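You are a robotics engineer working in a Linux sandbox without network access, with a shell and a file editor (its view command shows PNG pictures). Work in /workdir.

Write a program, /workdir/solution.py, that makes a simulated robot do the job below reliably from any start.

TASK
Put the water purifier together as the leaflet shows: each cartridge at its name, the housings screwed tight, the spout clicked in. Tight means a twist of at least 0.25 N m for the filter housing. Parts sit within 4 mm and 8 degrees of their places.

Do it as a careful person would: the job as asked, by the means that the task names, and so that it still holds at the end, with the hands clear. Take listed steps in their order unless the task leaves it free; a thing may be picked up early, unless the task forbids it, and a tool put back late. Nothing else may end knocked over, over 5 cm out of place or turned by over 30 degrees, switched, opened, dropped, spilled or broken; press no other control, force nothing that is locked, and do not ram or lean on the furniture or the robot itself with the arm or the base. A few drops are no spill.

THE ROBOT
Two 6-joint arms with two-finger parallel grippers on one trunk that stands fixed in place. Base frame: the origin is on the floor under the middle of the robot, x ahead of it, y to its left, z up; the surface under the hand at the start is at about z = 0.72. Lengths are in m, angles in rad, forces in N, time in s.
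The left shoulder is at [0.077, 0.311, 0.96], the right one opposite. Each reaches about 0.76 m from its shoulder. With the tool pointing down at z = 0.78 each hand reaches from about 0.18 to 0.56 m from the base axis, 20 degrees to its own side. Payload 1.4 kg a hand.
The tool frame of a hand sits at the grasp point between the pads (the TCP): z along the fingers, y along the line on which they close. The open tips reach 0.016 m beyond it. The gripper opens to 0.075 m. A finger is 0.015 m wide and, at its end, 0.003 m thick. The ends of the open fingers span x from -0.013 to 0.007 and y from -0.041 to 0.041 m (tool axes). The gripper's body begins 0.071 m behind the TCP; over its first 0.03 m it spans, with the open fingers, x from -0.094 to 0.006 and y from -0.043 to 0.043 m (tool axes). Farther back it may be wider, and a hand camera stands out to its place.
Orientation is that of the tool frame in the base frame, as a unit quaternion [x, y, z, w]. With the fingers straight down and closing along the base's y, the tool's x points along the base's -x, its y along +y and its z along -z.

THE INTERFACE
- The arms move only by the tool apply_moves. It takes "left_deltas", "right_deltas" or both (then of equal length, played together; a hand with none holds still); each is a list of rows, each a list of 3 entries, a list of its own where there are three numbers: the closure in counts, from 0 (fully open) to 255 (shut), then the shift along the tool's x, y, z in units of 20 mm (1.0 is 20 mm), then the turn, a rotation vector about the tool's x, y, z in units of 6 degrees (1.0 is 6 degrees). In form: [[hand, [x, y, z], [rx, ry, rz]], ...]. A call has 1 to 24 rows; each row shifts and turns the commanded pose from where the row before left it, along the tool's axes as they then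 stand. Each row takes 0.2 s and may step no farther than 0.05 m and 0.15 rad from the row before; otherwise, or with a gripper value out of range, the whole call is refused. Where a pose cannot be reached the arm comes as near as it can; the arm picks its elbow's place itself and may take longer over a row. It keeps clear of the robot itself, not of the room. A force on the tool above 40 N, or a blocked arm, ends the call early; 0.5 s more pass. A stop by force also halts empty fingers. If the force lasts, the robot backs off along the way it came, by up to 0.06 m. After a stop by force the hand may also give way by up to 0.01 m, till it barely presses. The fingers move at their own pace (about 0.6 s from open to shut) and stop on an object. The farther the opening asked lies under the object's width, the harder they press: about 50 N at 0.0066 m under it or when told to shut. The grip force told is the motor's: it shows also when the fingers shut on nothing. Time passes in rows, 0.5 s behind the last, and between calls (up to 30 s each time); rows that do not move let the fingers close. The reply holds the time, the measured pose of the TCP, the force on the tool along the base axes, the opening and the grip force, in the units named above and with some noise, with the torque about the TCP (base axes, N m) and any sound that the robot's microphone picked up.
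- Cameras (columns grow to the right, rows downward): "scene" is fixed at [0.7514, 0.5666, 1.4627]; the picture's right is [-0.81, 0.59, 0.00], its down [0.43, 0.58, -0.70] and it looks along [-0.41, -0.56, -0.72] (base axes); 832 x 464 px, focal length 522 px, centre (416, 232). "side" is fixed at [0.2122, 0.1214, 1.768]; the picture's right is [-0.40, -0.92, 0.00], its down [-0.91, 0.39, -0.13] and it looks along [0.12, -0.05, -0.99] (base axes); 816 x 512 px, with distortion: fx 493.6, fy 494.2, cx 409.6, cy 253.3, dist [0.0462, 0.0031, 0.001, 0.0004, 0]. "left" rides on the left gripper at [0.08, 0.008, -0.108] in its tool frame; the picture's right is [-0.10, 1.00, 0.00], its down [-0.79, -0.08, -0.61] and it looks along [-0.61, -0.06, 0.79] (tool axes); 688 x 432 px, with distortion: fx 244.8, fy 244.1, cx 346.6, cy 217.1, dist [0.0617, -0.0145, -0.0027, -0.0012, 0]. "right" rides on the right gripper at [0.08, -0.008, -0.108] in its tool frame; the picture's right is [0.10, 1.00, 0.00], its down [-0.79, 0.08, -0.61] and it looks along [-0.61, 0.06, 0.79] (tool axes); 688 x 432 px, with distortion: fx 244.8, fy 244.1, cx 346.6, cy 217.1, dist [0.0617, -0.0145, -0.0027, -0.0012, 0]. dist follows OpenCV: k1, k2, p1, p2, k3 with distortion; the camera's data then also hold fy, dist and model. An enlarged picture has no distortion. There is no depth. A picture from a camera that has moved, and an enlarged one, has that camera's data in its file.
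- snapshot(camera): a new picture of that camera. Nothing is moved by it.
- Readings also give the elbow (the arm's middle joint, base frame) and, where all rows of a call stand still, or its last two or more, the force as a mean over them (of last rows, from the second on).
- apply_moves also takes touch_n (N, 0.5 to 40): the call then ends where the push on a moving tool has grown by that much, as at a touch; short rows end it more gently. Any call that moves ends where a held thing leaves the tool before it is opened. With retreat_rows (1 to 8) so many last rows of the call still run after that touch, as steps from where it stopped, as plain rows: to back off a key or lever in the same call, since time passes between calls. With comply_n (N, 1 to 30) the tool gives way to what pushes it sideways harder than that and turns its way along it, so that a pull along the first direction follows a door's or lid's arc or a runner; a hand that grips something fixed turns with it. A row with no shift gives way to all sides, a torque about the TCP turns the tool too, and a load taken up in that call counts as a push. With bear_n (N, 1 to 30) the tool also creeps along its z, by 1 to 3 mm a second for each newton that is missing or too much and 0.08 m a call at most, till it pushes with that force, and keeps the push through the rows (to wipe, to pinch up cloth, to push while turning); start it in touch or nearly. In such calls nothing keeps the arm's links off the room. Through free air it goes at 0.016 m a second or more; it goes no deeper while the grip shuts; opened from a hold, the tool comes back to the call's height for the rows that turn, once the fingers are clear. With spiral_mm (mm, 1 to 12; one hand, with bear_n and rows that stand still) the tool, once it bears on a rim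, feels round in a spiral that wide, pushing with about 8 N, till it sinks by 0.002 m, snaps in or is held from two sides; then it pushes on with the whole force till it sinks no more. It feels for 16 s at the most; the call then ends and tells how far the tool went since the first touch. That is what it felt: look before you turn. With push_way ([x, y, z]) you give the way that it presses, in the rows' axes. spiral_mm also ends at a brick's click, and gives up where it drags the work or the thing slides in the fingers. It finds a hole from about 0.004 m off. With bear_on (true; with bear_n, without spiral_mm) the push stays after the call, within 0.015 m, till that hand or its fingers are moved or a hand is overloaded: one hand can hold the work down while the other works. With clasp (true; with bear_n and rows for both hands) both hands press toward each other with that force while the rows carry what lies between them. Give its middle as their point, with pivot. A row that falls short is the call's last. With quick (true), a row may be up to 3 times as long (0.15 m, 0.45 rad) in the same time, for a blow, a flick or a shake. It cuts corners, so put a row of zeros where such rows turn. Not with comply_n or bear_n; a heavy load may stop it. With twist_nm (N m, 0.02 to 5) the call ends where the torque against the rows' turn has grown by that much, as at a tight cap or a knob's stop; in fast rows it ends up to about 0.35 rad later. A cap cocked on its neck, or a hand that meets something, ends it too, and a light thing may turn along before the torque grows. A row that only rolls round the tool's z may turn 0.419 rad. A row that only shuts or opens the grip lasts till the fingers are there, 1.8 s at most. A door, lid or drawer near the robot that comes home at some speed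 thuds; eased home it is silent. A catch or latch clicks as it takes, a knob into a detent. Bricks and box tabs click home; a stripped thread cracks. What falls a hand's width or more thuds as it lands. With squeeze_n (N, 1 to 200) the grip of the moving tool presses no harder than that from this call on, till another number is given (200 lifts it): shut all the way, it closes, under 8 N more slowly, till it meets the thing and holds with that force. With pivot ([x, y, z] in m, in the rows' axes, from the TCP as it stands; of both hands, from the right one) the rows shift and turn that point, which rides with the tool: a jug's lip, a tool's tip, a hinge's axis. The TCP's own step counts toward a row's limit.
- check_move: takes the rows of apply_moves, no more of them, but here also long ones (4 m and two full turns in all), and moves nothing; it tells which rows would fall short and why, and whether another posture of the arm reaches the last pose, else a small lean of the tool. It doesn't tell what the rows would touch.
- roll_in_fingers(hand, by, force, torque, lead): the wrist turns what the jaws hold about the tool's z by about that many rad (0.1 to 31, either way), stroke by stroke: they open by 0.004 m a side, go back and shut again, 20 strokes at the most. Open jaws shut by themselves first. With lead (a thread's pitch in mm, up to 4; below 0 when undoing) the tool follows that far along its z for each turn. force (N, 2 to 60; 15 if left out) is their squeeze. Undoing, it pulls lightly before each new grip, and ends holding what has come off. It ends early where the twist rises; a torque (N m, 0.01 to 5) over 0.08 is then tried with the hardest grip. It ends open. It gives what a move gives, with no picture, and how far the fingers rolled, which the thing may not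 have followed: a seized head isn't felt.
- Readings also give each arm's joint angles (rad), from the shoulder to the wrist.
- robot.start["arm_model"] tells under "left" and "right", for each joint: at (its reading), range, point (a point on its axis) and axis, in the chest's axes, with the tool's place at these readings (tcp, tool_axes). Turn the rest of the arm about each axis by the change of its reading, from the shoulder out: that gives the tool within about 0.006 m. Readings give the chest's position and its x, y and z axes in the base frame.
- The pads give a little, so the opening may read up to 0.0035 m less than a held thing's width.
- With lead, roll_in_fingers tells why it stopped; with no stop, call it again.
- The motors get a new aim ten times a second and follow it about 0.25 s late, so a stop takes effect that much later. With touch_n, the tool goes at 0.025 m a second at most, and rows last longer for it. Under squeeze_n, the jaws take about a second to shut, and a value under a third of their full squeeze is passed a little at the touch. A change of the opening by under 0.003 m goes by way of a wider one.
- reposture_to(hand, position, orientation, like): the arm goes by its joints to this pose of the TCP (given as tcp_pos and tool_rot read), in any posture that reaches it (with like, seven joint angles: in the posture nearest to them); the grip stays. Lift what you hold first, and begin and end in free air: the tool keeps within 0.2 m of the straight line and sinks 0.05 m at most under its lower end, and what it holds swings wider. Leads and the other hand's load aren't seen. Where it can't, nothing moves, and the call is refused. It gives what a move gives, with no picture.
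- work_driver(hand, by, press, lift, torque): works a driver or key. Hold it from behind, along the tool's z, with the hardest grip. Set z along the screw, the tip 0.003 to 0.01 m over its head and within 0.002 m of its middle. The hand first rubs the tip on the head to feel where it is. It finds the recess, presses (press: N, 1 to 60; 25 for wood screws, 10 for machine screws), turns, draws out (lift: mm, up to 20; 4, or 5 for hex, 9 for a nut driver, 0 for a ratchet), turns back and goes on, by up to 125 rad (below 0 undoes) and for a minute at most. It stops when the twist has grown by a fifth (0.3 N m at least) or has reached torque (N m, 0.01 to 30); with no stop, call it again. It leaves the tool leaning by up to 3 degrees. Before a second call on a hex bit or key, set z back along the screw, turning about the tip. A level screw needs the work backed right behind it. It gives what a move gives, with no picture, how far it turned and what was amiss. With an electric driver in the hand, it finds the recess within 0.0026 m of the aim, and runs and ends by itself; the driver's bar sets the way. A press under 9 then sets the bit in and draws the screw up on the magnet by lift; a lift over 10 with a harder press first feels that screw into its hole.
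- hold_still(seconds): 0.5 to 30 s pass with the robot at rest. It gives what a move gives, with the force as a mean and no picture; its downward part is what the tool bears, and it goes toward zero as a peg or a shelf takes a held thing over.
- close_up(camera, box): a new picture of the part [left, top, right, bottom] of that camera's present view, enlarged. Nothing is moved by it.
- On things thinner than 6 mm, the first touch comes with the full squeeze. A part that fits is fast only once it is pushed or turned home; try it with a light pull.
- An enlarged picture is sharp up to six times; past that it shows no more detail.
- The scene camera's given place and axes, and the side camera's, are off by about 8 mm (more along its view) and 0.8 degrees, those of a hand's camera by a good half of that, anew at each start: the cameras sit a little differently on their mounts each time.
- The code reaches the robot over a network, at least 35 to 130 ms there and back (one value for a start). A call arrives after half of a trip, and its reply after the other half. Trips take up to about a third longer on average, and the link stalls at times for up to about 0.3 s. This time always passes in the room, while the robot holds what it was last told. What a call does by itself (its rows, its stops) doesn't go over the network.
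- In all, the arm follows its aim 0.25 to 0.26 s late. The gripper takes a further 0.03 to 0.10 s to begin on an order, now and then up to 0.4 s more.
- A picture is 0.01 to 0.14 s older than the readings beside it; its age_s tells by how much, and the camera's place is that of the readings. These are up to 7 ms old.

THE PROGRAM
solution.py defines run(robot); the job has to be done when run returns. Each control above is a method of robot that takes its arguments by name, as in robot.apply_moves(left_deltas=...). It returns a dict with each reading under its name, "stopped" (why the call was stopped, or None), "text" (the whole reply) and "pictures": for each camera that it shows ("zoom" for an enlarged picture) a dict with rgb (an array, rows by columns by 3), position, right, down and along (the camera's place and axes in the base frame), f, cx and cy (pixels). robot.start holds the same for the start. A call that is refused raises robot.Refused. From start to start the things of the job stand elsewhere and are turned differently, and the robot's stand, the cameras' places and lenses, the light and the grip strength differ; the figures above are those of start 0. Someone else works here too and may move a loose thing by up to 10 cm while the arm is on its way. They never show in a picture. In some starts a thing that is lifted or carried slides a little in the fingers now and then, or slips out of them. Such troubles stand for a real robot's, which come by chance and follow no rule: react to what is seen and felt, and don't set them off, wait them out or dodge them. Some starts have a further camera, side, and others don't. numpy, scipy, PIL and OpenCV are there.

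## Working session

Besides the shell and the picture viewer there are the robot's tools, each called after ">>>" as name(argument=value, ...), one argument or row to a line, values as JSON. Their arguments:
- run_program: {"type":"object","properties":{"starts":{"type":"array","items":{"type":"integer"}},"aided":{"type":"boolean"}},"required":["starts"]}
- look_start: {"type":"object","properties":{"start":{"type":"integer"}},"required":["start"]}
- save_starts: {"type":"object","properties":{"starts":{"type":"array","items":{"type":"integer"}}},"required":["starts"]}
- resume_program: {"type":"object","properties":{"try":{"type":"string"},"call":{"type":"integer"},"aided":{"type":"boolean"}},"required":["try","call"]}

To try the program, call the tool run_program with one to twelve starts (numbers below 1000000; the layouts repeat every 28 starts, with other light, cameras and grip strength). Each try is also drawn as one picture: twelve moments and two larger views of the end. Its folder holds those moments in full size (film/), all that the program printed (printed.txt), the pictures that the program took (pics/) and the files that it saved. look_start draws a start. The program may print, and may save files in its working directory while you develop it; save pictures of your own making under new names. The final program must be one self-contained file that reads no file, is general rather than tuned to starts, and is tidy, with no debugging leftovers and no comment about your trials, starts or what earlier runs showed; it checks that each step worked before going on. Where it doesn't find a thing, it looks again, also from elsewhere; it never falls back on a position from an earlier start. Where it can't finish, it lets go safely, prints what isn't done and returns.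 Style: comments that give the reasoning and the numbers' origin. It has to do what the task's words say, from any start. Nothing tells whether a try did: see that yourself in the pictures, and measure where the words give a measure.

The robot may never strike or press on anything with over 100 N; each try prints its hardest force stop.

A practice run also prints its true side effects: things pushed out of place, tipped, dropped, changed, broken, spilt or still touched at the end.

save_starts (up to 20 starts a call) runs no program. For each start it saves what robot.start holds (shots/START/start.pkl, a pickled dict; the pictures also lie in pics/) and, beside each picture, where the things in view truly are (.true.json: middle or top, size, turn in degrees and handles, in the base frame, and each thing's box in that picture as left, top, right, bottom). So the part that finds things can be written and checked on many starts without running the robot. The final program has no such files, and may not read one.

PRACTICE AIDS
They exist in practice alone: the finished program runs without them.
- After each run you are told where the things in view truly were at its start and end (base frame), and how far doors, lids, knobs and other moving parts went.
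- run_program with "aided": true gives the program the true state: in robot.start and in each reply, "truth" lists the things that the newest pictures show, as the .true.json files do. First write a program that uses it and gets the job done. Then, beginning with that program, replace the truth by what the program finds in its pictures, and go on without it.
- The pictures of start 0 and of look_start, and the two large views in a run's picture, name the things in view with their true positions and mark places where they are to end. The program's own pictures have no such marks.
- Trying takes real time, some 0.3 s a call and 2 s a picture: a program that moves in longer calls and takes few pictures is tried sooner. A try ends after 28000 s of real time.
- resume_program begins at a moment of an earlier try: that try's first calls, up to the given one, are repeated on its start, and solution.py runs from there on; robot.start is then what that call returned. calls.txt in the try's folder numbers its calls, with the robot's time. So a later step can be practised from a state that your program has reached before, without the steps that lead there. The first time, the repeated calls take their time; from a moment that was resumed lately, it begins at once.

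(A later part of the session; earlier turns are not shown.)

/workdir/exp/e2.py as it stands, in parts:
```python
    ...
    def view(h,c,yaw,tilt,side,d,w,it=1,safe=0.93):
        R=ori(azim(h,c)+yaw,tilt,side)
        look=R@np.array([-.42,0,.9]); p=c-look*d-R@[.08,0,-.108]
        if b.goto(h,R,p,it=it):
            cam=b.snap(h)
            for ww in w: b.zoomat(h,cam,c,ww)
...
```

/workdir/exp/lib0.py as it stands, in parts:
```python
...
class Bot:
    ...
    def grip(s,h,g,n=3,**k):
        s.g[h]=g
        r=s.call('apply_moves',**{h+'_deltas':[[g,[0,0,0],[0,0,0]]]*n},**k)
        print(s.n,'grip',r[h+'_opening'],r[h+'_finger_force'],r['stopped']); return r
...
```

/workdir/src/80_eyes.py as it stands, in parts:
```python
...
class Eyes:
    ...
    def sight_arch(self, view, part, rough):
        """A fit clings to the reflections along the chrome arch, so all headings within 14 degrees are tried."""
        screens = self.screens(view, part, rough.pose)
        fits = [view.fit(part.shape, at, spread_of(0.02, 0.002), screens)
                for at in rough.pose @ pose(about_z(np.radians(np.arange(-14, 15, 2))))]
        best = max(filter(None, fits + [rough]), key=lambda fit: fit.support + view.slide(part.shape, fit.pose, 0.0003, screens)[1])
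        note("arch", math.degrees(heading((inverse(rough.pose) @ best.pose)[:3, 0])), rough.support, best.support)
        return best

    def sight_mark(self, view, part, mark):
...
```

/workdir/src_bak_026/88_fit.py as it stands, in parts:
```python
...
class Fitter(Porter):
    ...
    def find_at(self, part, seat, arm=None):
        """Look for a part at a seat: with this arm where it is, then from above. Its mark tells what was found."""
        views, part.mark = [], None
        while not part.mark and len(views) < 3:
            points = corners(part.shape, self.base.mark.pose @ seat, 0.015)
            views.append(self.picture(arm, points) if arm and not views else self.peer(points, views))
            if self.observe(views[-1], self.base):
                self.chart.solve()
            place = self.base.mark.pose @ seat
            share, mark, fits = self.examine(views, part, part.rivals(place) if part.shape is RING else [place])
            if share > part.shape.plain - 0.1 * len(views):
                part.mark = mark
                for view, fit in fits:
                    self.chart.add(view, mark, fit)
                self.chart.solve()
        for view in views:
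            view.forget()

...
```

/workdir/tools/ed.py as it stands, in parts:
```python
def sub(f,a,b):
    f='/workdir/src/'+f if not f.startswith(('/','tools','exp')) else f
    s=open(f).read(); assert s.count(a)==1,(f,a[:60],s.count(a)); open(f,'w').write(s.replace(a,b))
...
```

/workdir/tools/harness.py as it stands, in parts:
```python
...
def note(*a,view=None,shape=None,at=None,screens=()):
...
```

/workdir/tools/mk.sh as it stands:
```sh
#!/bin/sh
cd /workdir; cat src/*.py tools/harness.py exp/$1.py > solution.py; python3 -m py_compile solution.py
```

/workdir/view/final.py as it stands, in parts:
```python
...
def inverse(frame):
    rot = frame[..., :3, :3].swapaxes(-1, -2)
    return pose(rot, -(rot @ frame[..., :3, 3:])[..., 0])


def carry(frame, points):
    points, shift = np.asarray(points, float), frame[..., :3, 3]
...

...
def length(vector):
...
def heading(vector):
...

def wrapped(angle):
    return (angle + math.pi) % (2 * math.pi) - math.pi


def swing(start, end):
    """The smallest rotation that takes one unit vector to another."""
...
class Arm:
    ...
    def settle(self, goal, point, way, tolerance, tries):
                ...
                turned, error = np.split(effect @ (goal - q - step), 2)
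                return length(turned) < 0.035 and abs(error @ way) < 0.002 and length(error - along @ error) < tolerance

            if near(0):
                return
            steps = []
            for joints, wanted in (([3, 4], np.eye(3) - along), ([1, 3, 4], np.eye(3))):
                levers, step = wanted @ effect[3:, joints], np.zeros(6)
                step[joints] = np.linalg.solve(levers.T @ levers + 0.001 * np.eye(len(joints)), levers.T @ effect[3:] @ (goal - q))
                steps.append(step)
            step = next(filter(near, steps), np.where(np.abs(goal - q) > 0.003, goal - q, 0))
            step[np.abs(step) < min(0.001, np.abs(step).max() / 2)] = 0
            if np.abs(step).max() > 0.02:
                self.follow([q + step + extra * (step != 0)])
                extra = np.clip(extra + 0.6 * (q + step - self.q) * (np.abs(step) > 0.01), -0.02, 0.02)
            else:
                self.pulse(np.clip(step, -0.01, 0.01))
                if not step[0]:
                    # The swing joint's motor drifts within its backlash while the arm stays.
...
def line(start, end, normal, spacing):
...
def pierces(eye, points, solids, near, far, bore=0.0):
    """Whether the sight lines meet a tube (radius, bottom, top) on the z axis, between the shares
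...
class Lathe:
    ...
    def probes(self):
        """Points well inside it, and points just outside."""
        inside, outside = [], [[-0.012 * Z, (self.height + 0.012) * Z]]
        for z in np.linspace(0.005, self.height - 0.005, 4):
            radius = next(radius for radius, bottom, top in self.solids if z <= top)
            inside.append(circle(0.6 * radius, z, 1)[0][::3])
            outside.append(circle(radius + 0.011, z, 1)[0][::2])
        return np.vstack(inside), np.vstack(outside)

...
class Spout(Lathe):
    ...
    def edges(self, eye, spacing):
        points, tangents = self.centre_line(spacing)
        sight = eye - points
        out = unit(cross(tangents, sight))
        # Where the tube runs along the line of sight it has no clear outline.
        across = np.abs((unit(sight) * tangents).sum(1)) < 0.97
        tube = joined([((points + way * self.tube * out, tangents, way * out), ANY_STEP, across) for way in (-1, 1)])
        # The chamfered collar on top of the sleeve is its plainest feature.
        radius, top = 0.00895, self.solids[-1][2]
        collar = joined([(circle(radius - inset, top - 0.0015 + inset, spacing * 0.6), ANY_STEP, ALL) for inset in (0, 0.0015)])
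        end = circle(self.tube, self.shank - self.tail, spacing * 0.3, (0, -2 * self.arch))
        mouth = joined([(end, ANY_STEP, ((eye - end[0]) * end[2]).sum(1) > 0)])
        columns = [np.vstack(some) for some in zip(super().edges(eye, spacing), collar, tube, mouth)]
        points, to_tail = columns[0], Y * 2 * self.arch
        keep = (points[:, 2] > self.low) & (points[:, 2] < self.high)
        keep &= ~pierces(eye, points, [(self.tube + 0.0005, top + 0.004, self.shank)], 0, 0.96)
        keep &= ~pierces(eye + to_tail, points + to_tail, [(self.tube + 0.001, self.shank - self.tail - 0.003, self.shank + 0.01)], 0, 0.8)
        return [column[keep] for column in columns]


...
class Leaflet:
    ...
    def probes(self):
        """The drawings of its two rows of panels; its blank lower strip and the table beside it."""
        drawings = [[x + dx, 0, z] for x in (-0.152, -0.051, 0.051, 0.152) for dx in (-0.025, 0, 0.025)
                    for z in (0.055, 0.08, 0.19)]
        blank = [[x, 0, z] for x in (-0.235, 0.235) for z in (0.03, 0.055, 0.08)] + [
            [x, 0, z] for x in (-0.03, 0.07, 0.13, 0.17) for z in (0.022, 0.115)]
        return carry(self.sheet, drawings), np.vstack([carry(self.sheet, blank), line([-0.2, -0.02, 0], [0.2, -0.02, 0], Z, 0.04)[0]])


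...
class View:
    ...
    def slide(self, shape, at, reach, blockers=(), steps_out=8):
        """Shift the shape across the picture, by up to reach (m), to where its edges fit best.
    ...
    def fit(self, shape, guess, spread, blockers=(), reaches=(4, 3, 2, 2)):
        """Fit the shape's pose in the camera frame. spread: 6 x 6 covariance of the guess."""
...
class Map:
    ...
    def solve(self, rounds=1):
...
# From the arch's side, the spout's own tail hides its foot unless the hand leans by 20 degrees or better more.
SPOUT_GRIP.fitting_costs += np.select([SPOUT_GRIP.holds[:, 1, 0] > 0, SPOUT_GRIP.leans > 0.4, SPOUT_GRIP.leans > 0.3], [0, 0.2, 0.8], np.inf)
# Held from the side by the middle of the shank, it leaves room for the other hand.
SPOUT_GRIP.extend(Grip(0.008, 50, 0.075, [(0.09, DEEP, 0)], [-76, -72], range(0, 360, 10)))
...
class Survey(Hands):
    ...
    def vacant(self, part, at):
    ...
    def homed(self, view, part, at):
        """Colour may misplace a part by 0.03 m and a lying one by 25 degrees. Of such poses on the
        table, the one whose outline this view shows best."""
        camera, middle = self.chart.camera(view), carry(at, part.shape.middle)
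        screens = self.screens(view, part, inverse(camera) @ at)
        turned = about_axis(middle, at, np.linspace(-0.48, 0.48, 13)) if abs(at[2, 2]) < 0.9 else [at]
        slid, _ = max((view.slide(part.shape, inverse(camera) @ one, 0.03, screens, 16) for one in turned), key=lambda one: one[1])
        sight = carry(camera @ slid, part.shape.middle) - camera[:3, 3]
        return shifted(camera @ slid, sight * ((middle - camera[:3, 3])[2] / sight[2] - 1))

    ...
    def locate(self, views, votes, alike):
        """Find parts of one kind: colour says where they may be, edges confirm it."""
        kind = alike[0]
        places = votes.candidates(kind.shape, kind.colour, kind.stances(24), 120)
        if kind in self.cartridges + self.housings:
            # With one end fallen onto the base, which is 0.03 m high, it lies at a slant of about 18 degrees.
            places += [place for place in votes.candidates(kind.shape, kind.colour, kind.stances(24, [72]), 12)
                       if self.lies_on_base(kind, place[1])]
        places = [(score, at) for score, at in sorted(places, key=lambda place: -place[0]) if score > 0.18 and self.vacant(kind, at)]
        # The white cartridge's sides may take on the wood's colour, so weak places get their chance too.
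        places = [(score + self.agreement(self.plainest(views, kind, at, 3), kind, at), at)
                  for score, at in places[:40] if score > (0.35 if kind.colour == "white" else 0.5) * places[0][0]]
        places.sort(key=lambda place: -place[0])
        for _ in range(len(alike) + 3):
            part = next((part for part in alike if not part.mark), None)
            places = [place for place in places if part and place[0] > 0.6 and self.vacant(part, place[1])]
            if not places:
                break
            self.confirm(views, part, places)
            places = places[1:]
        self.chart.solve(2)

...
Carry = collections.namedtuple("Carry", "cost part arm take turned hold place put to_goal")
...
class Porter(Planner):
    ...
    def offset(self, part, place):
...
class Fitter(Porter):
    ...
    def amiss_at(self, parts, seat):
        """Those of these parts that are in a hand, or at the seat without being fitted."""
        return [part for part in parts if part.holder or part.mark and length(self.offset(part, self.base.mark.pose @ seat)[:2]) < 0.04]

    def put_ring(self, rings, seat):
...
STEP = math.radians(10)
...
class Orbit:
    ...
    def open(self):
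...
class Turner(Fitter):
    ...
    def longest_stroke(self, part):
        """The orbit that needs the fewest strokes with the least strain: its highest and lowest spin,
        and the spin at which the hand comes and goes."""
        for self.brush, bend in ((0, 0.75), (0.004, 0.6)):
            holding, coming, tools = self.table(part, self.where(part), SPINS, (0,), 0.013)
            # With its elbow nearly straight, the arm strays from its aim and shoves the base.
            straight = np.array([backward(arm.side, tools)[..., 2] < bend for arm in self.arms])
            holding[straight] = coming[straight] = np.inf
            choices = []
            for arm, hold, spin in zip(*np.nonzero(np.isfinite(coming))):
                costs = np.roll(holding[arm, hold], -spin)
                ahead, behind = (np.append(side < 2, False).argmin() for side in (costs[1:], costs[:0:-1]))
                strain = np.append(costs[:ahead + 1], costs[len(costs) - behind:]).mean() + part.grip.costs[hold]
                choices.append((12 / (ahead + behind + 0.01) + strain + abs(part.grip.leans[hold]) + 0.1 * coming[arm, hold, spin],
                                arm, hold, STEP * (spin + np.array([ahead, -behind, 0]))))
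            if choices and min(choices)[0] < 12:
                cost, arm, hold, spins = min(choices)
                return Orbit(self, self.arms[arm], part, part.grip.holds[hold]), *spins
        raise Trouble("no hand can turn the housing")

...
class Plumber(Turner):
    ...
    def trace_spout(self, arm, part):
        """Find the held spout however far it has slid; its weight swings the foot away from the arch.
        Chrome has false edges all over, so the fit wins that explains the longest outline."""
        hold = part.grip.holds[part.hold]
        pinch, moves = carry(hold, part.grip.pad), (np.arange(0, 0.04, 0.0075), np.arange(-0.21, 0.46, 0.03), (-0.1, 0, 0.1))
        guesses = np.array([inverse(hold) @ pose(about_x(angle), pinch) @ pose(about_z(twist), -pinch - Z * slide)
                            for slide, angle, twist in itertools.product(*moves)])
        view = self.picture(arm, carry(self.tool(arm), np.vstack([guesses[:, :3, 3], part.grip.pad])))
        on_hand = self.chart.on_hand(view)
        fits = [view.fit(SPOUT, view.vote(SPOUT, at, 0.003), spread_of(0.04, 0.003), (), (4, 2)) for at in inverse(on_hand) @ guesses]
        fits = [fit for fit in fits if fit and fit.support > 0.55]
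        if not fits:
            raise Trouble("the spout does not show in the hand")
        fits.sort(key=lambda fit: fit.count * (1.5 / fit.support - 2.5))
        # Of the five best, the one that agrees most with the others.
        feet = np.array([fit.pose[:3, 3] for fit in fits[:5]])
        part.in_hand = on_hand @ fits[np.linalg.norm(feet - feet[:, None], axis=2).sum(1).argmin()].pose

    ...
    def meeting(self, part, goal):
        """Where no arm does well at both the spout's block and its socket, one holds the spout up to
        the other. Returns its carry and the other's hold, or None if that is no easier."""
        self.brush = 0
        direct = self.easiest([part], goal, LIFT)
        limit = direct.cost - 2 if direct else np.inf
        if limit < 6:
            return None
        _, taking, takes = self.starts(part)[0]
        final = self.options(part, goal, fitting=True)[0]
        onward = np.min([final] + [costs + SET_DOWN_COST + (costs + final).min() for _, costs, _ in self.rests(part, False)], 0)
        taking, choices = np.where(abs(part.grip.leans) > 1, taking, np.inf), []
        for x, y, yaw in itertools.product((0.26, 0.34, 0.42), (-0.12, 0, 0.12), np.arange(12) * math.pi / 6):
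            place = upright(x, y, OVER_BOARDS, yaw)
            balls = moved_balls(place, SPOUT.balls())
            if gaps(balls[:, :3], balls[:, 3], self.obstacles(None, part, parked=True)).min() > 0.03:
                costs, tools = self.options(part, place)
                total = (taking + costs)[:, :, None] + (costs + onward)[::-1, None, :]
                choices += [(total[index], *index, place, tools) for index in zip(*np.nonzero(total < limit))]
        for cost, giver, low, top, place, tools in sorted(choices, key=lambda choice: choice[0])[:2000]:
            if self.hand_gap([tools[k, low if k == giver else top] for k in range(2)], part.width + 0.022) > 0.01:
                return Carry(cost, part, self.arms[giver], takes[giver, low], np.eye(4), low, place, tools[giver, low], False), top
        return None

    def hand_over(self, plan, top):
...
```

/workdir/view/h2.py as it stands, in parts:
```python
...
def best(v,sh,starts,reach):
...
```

```bash
cd /workdir; export OMP_NUM_THREADS=1; grep -n "wrapped" tools/*.py exp/full.py | head -3; python3 - <<'E'
exec(open('tools/ed.py').read())
sub('00_head.py','''def wrapped(angle):
    return (angle + math.pi) % (2 * math.pi) - math.pi


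''','')
open('tools/harness.py','a').write('\n\ndef wrapped(angle):\n    return (angle + math.pi) % (2 * math.pi) - math.pi\n')
sub('20_shapes.py','radius for radius, bottom, top in self.solids if z <= top','radius for radius, _, top in self.solids if z <= top')
sub('10_arm.py','''                step[joints] = np.linalg.solve(levers.T @ levers + 0.001 * np.eye(len(joints)), levers.T @ effect[3:] @ (goal - q))
''','''                step[joints] = np.linalg.solve(levers.T @ levers + 0.001 * np.eye(len(joints)),
                                               levers.T @ effect[3:] @ (goal - q))
''')
sub('20_shapes.py','''        keep &= ~pierces(eye + to_tail, points + to_tail, [(self.tube + 0.001, self.shank - self.tail - 0.003, self.shank + 0.01)], 0, 0.8)
''','''        tail = (self.tube + 0.001, self.shank - self.tail - 0.003, self.shank + 0.01)
        keep &= ~pierces(eye + to_tail, points + to_tail, [tail], 0, 0.8)
''')
sub('20_shapes.py','''        return carry(self.sheet, drawings), np.vstack([carry(self.sheet, blank), line([-0.2, -0.02, 0], [0.2, -0.02, 0], Z, 0.04)[0]])
''','''        in_front = line([-0.2, -0.02, 0], [0.2, -0.02, 0], Z, 0.04)[0]
        return carry(self.sheet, drawings), np.vstack([carry(self.sheet, blank), in_front])
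''')
sub('70_parts.py','''SPOUT_GRIP.leans > 0.3], [0, 0.2, 0.8], np.inf)''','''SPOUT_GRIP.leans > 0.3],
                                      [0, 0.2, 0.8], np.inf)''')
sub('80_eyes.py','''        best = max(filter(None, fits + [rough]), key=lambda fit: fit.support + view.slide(part.shape, fit.pose, 0.0003, screens)[1])
        note("arch", math.degrees(heading((inverse(rough.pose) @ best.pose)[:3, 0])), rough.support, best.support)
        return best
''','''        return max(filter(None, fits + [rough]),
                   key=lambda fit: fit.support + view.slide(part.shape, fit.pose, 0.0003, screens)[1])
''')
sub('84_survey.py','''        slid, _ = max((view.slide(part.shape, inverse(camera) @ one, 0.03, screens, 16) for one in turned), key=lambda one: one[1])
''','''        slid, _ = max((view.slide(part.shape, inverse(camera) @ one, 0.03, screens, 16) for one in turned),
                      key=lambda one: one[1])
''')
sub('84_survey.py','''        places = [(score, at) for score, at in sorted(places, key=lambda place: -place[0]) if score > 0.18 and self.vacant(kind, at)]
''','''        places = [(score, at) for score, at in places if score > 0.18 and self.vacant(kind, at)]
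        places.sort(key=lambda place: -place[0])
''')
sub('88_fit.py','''        return [part for part in parts if part.holder or part.mark and length(self.offset(part, self.base.mark.pose @ seat)[:2]) < 0.04]
''','''        place = self.base.mark.pose @ seat
        return [part for part in parts if part.holder or part.mark and length(self.offset(part, place)[:2]) < 0.04]
''')
sub('89_turn.py','''                choices.append((12 / (ahead + behind + 0.01) + strain + abs(part.grip.leans[hold]) + 0.1 * coming[arm, hold, spin],
                                arm, hold, STEP * (spin + np.array([ahead, -behind, 0]))))
''','''                cost = 12 / (ahead + behind + 0.01) + strain + abs(part.grip.leans[hold]) + 0.1 * coming[arm, hold, spin]
                choices.append((cost, arm, hold, STEP * (spin + np.array([ahead, -behind, 0]))))
''')
sub('89_turn.py','                cost, arm, hold, spins = min(choices)\n','                _, arm, hold, spins = min(choices)\n                cost = min(choices)[0]  # dev\n')
sub('89z_spout.py',''' (), (4, 2)) for at in inverse(on_hand) @ guesses]''',''' (), (4, 2))
                for at in inverse(on_hand) @ guesses]''')
sub('89z_spout.py','''                return Carry(cost, part, self.arms[giver], takes[giver, low], np.eye(4), low, place, tools[giver, low], False), top
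''','''                return Carry(cost, part, self.arms[giver], takes[giver, low], np.eye(4), low,
                             place, tools[giver, low], False), top
''')
E
sed -n '/def edges/,/def /p' src/20_shapes.py | sed -n '/to_tail/,+3p' | head -20; python3 tools/final.py view/final.py; sleep 100; cat view/m1.txt view/m2.txt | grep -v "PORCH\|put together\|cpu" | cut -c1-170
```

```text
tools/replay.py:40:        out.append('%s:%d/%d/%d%s'%(p.name[:4],length(d[:2]),d[2],dt,'!!' if w else '')+(' yaw%d'%np.degrees(wrapped(heading(at[:3,0])-np.radians(t['yaw']))) if sp else ''))
        points, to_tail = columns[0], Y * 2 * self.arch
        keep = (points[:, 2] > self.low) & (points[:, 2] < self.high)
        keep &= ~pierces(eye, points, [(self.tube + 0.0005, top + 0.004, self.shank)], 0, 0.96)
        tail = (self.tube + 0.001, self.shank - self.tail - 0.003, self.shank + 0.01)
        keep &= ~pierces(eye + to_tail, points + to_tail, [tail], 0, 0.8)
        return [column[keep] for column in columns]


unused local stance tilt 638
unused local stance floor 638
unused local edges eye 773
3212 lines; longest [129, 129, 129, 129, 129] over 130: 0
    PLAN spout 1.032 right 25 True [ 0.517 -0.247  0.752] 0 1 0
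    plans 18 max cost [(2.462, 'housing'), (3.764, 'sediment'), (4.957, 'housing')] brush [] orbits ['1.932', '1.364', '0.9903']
    PLAN spout 3.051 right 25 False [0.437 0.016 0.752] -20 1 0
    PLAN spout 0.566 left 20 True [0.437 0.016 0.752] 0 1 0
    plans 14 max cost [(0.6434, 'end'), (1.005, 'end'), (3.051, 'spout')] brush [] orbits ['0.8052', '0.8654', '0.867']
    PLAN spout 1.163 right 25 True [ 0.439 -0.086  0.752] 0 1 0
    plans 16 max cost [(2.298, 'housing'), (2.359, 'mineral'), (5.983, 'housing')] brush [] orbits ['0.7739', '0.8524', '1.042']
    PLAN spout 3.166 right 25 False [ 0.264 -0.004  0.752] -130 1 0
    PLAN spout 0.8031 right 10 True [ 0.264 -0.004  0.752] 0 1 0
    plans 14 max cost [(0.8682, 'end'), (2.51, 'carbon'), (3.166, 'spout')] brush [] orbits ['1.598', '1.042', '0.8794']
    PLAN spout 4.12 right 25 False [ 0.335 -0.012  0.752] 100 1 0
    PLAN spout 1.194 left 25 True [ 0.335 -0.012  0.752] 0 1 0
    plans 16 max cost [(2.003, 'housing'), (4.12, 'spout'), (4.52, 'housing')] brush [] orbits ['2.179', '1.552', '0.9413']
    PLAN spout 1.108 right 25 True [ 0.462 -0.258  0.752] 0 1 0
    plans 15 max cost [(1.221, 'mineral'), (2.147, 'end'), (2.27, 'housing')] brush [] orbits ['0.9778', '0.8737', '0.8415']
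    PLAN spout 2.842 right 25 False [0.289 0.093 0.752] -130 1 0
    PLAN spout 0.5503 left 10 True [0.289 0.093 0.752] 0 1 0
    plans 14 max cost [(0.7542, 'carbon'), (0.7888, 'housing'), (2.842, 'spout')] brush [] orbits ['1.432', '0.9788', '0.878']
    PLAN spout 1.041 right 25 True [ 0.489 -0.055  0.752] 0 1 0
    plans 14 max cost [(0.8213, 'housing'), (1.041, 'spout'), (1.826, 'housing')] brush [] orbits ['1.411', '1.056', '0.8806']
    PLAN spout 1.075 right 25 True [ 0.433 -0.178  0.752] 0 1 0
    plans 14 max cost [(0.8032, 'end'), (1.075, 'spout'), (2.434, 'mineral')] brush [] orbits ['0.8394', '0.9146', '0.8655']
    PLAN spout 1.044 right 25 True [ 0.441 -0.029  0.752] 0 1 0
    plans 15 max cost [(1.044, 'spout'), (3.259, 'housing'), (3.515, 'housing')] brush [] orbits ['0.8858', '0.8706', '0.8406']
    PLAN spout 3.057 right 25 False [ 0.349 -0.09   0.752] 50 1 0
    PLAN spout 0.6111 right 10 True [ 0.349 -0.09   0.752] 0 1 0
    plans 14 max cost [(1.26, 'housing'), (1.692, 'sediment'), (3.057, 'spout')] brush [] orbits ['1.957', '1.128', '0.8853']
    PLAN spout 3.202 right 25 True [0.491 0.03  0.752] 0 1 0
    plans 16 max cost [(2.466, 'mineral'), (3.202, 'spout'), (5.822, 'housing')] brush [] orbits ['0.9825', '0.8936', '0.8635']
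    PLAN spout 1.061 right 25 True [ 0.407 -0.266  0.752] 0 1 0
    plans 14 max cost [(1.394, 'mineral'), (2.356, 'end'), (2.679, 'end')] brush [] orbits ['0.865', '0.87', '0.8406']
    PLAN spout 2.81 right 25 False [0.356 0.104 0.752] -110 1 0
    PLAN spout 0.519 left 10 True [0.356 0.104 0.752] 0 1 0
    plans 16 max cost [(2.687, 'housing'), (2.81, 'spout'), (2.938, 'end')] brush [] orbits ['0.7889', '0.8906', '0.8456']
    PLAN spout 2.969 right 25 False [0.401 0.059 0.752] -110 1 0
    PLAN spout 0.6299 left 20 True [0.401 0.059 0.752] 0 1 0
    plans 16 max cost [(2.969, 'spout'), (3.944, 'end'), (6.225, 'end')] brush [] orbits ['1', '0.9031', '0.8543']
    PLAN spout 0.7887 left 25 True [0.48  0.041 0.752] 0 1 0
    plans 15 max cost [(1.704, 'sediment'), (1.851, 'seal'), (5.317, 'seal')] brush ['0.004'] orbits ['1.935', '1.818', '1.709']
    PLAN spout 3.673 right 30 True [ 0.542 -0.034  0.752] -20 1 0
    plans 13 max cost [(0.6122, 'end'), (0.7822, 'housing'), (3.673, 'spout')] brush [] orbits ['1.388', '1.013', '0.8682']
    PLAN spout 1.059 right 25 True [ 0.496 -0.213  0.752] 0 1 0
    plans 15 max cost [(2.039, 'end'), (2.14, 'housing'), (4.875, 'housing')] brush [] orbits ['1.598', '1.034', '0.8694']
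    PLAN spout 1.195 right 25 True [ 0.425 -0.07   0.752] 0 1 0
    plans 15 max cost [(1.859, 'seal'), (2.834, 'housing'), (4.132, 'mineral')] brush [] orbits ['0.77', '0.851', '0.9458']
    PLAN spout 8.51 right 25 False [ 0.487 -0.041  0.752] 20 1 0
    PLAN spout 3.375 left 30 True [ 0.487 -0.041  0.752] 0 1 0
    plans 16 max cost [(3.375, 'spout'), (5.637, 'housing'), (8.51, 'spout')] brush [] orbits ['2.153', '1.964', '1.779']
    PLAN spout 0.2556 left 20 True [0.53  0.211 0.752] 0 1 0
    plans 14 max cost [(1.265, 'housing'), (1.69, 'housing'), (2.693, 'housing')] brush [] orbits ['2.352', '2.004', '1.67']
    PLAN spout 1.348 right 25 True [ 0.256 -0.068  0.752] 0 1 0
    plans 14 max cost [(1.348, 'spout'), (2.033, 'housing'), (2.627, 'carbon')] brush [] orbits ['0.8562', '0.8361', '0.8196']
    PLAN spout 1.112 right 25 True [ 0.426 -0.242  0.752] 0 1 0
    plans 14 max cost [(1.112, 'spout'), (1.63, 'end'), (3.374, 'mineral')] brush [] orbits ['0.8467', '0.8709', '0.8401']
    PLAN spout 1.042 right 25 True [ 0.476 -0.188  0.752] 0 1 0
    plans 13 max cost [(1.042, 'spout'), (1.055, 'end'), (1.213, 'mineral')] brush [] orbits ['1.155', '1.067', '0.9015']
    PLAN spout 1.023 right 25 True [ 0.527 -0.194  0.752] 0 1 0
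    plans 14 max cost [(1.438, 'mineral'), (1.68, 'end'), (3.374, 'carbon')] brush [] orbits ['1.68', '1.522', '1.048']
    PLAN spout 6.954 right 34 True [ 0.622 -0.173  0.752] 0 1 0
    plans 14 max cost [(1.626, 'housing'), (4.634, 'mineral'), (6.954, 'spout')] brush [] orbits ['2.014', '2.055', '1.947']
    PLAN spout 4.211 right 30 True [ 0.527 -0.004  0.752] -30 1 0
    plans 16 max cost [(2.101, 'housing'), (4.211, 'spout'), (4.746, 'housing')] brush [] orbits ['1.397', '0.9549', '0.8763']
    PLAN spout 3.07 right 25 False [ 0.259 -0.054  0.752] -120 1 0
    PLAN spout 0.6574 right 10 True [ 0.259 -0.054  0.752] 0 1 0
    plans 14 max cost [(0.6892, 'sediment'), (0.8371, 'end'), (3.07, 'spout')] brush [] orbits ['1', '0.8851', '0.8498']
```

```bash
cd /workdir; export OMP_NUM_THREADS=1; rm -rf src_bak_043; cp -r src src_bak_043; sh tools/mk.sh full; python3 tools/mock.py 16 | tail -4; df -h /workdir | tail -1
```

```text
    PORCH [inf 0.6 inf 1.7 inf 1.7]
    PORCH [4.3 1.2 3.5 2.1 inf 2.4]
    PLAN spout 3.673 right 30 True [ 0.542 -0.034  0.752] -20 1 0
    plans 13 max cost [(0.6122, 'end'), (0.7822, 'housing'), (3.673, 'spout')] brush [] orbits ['1.388', '1.013', '0.8682']
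/dev/vda        252G  7.1G   75G   9% /
```

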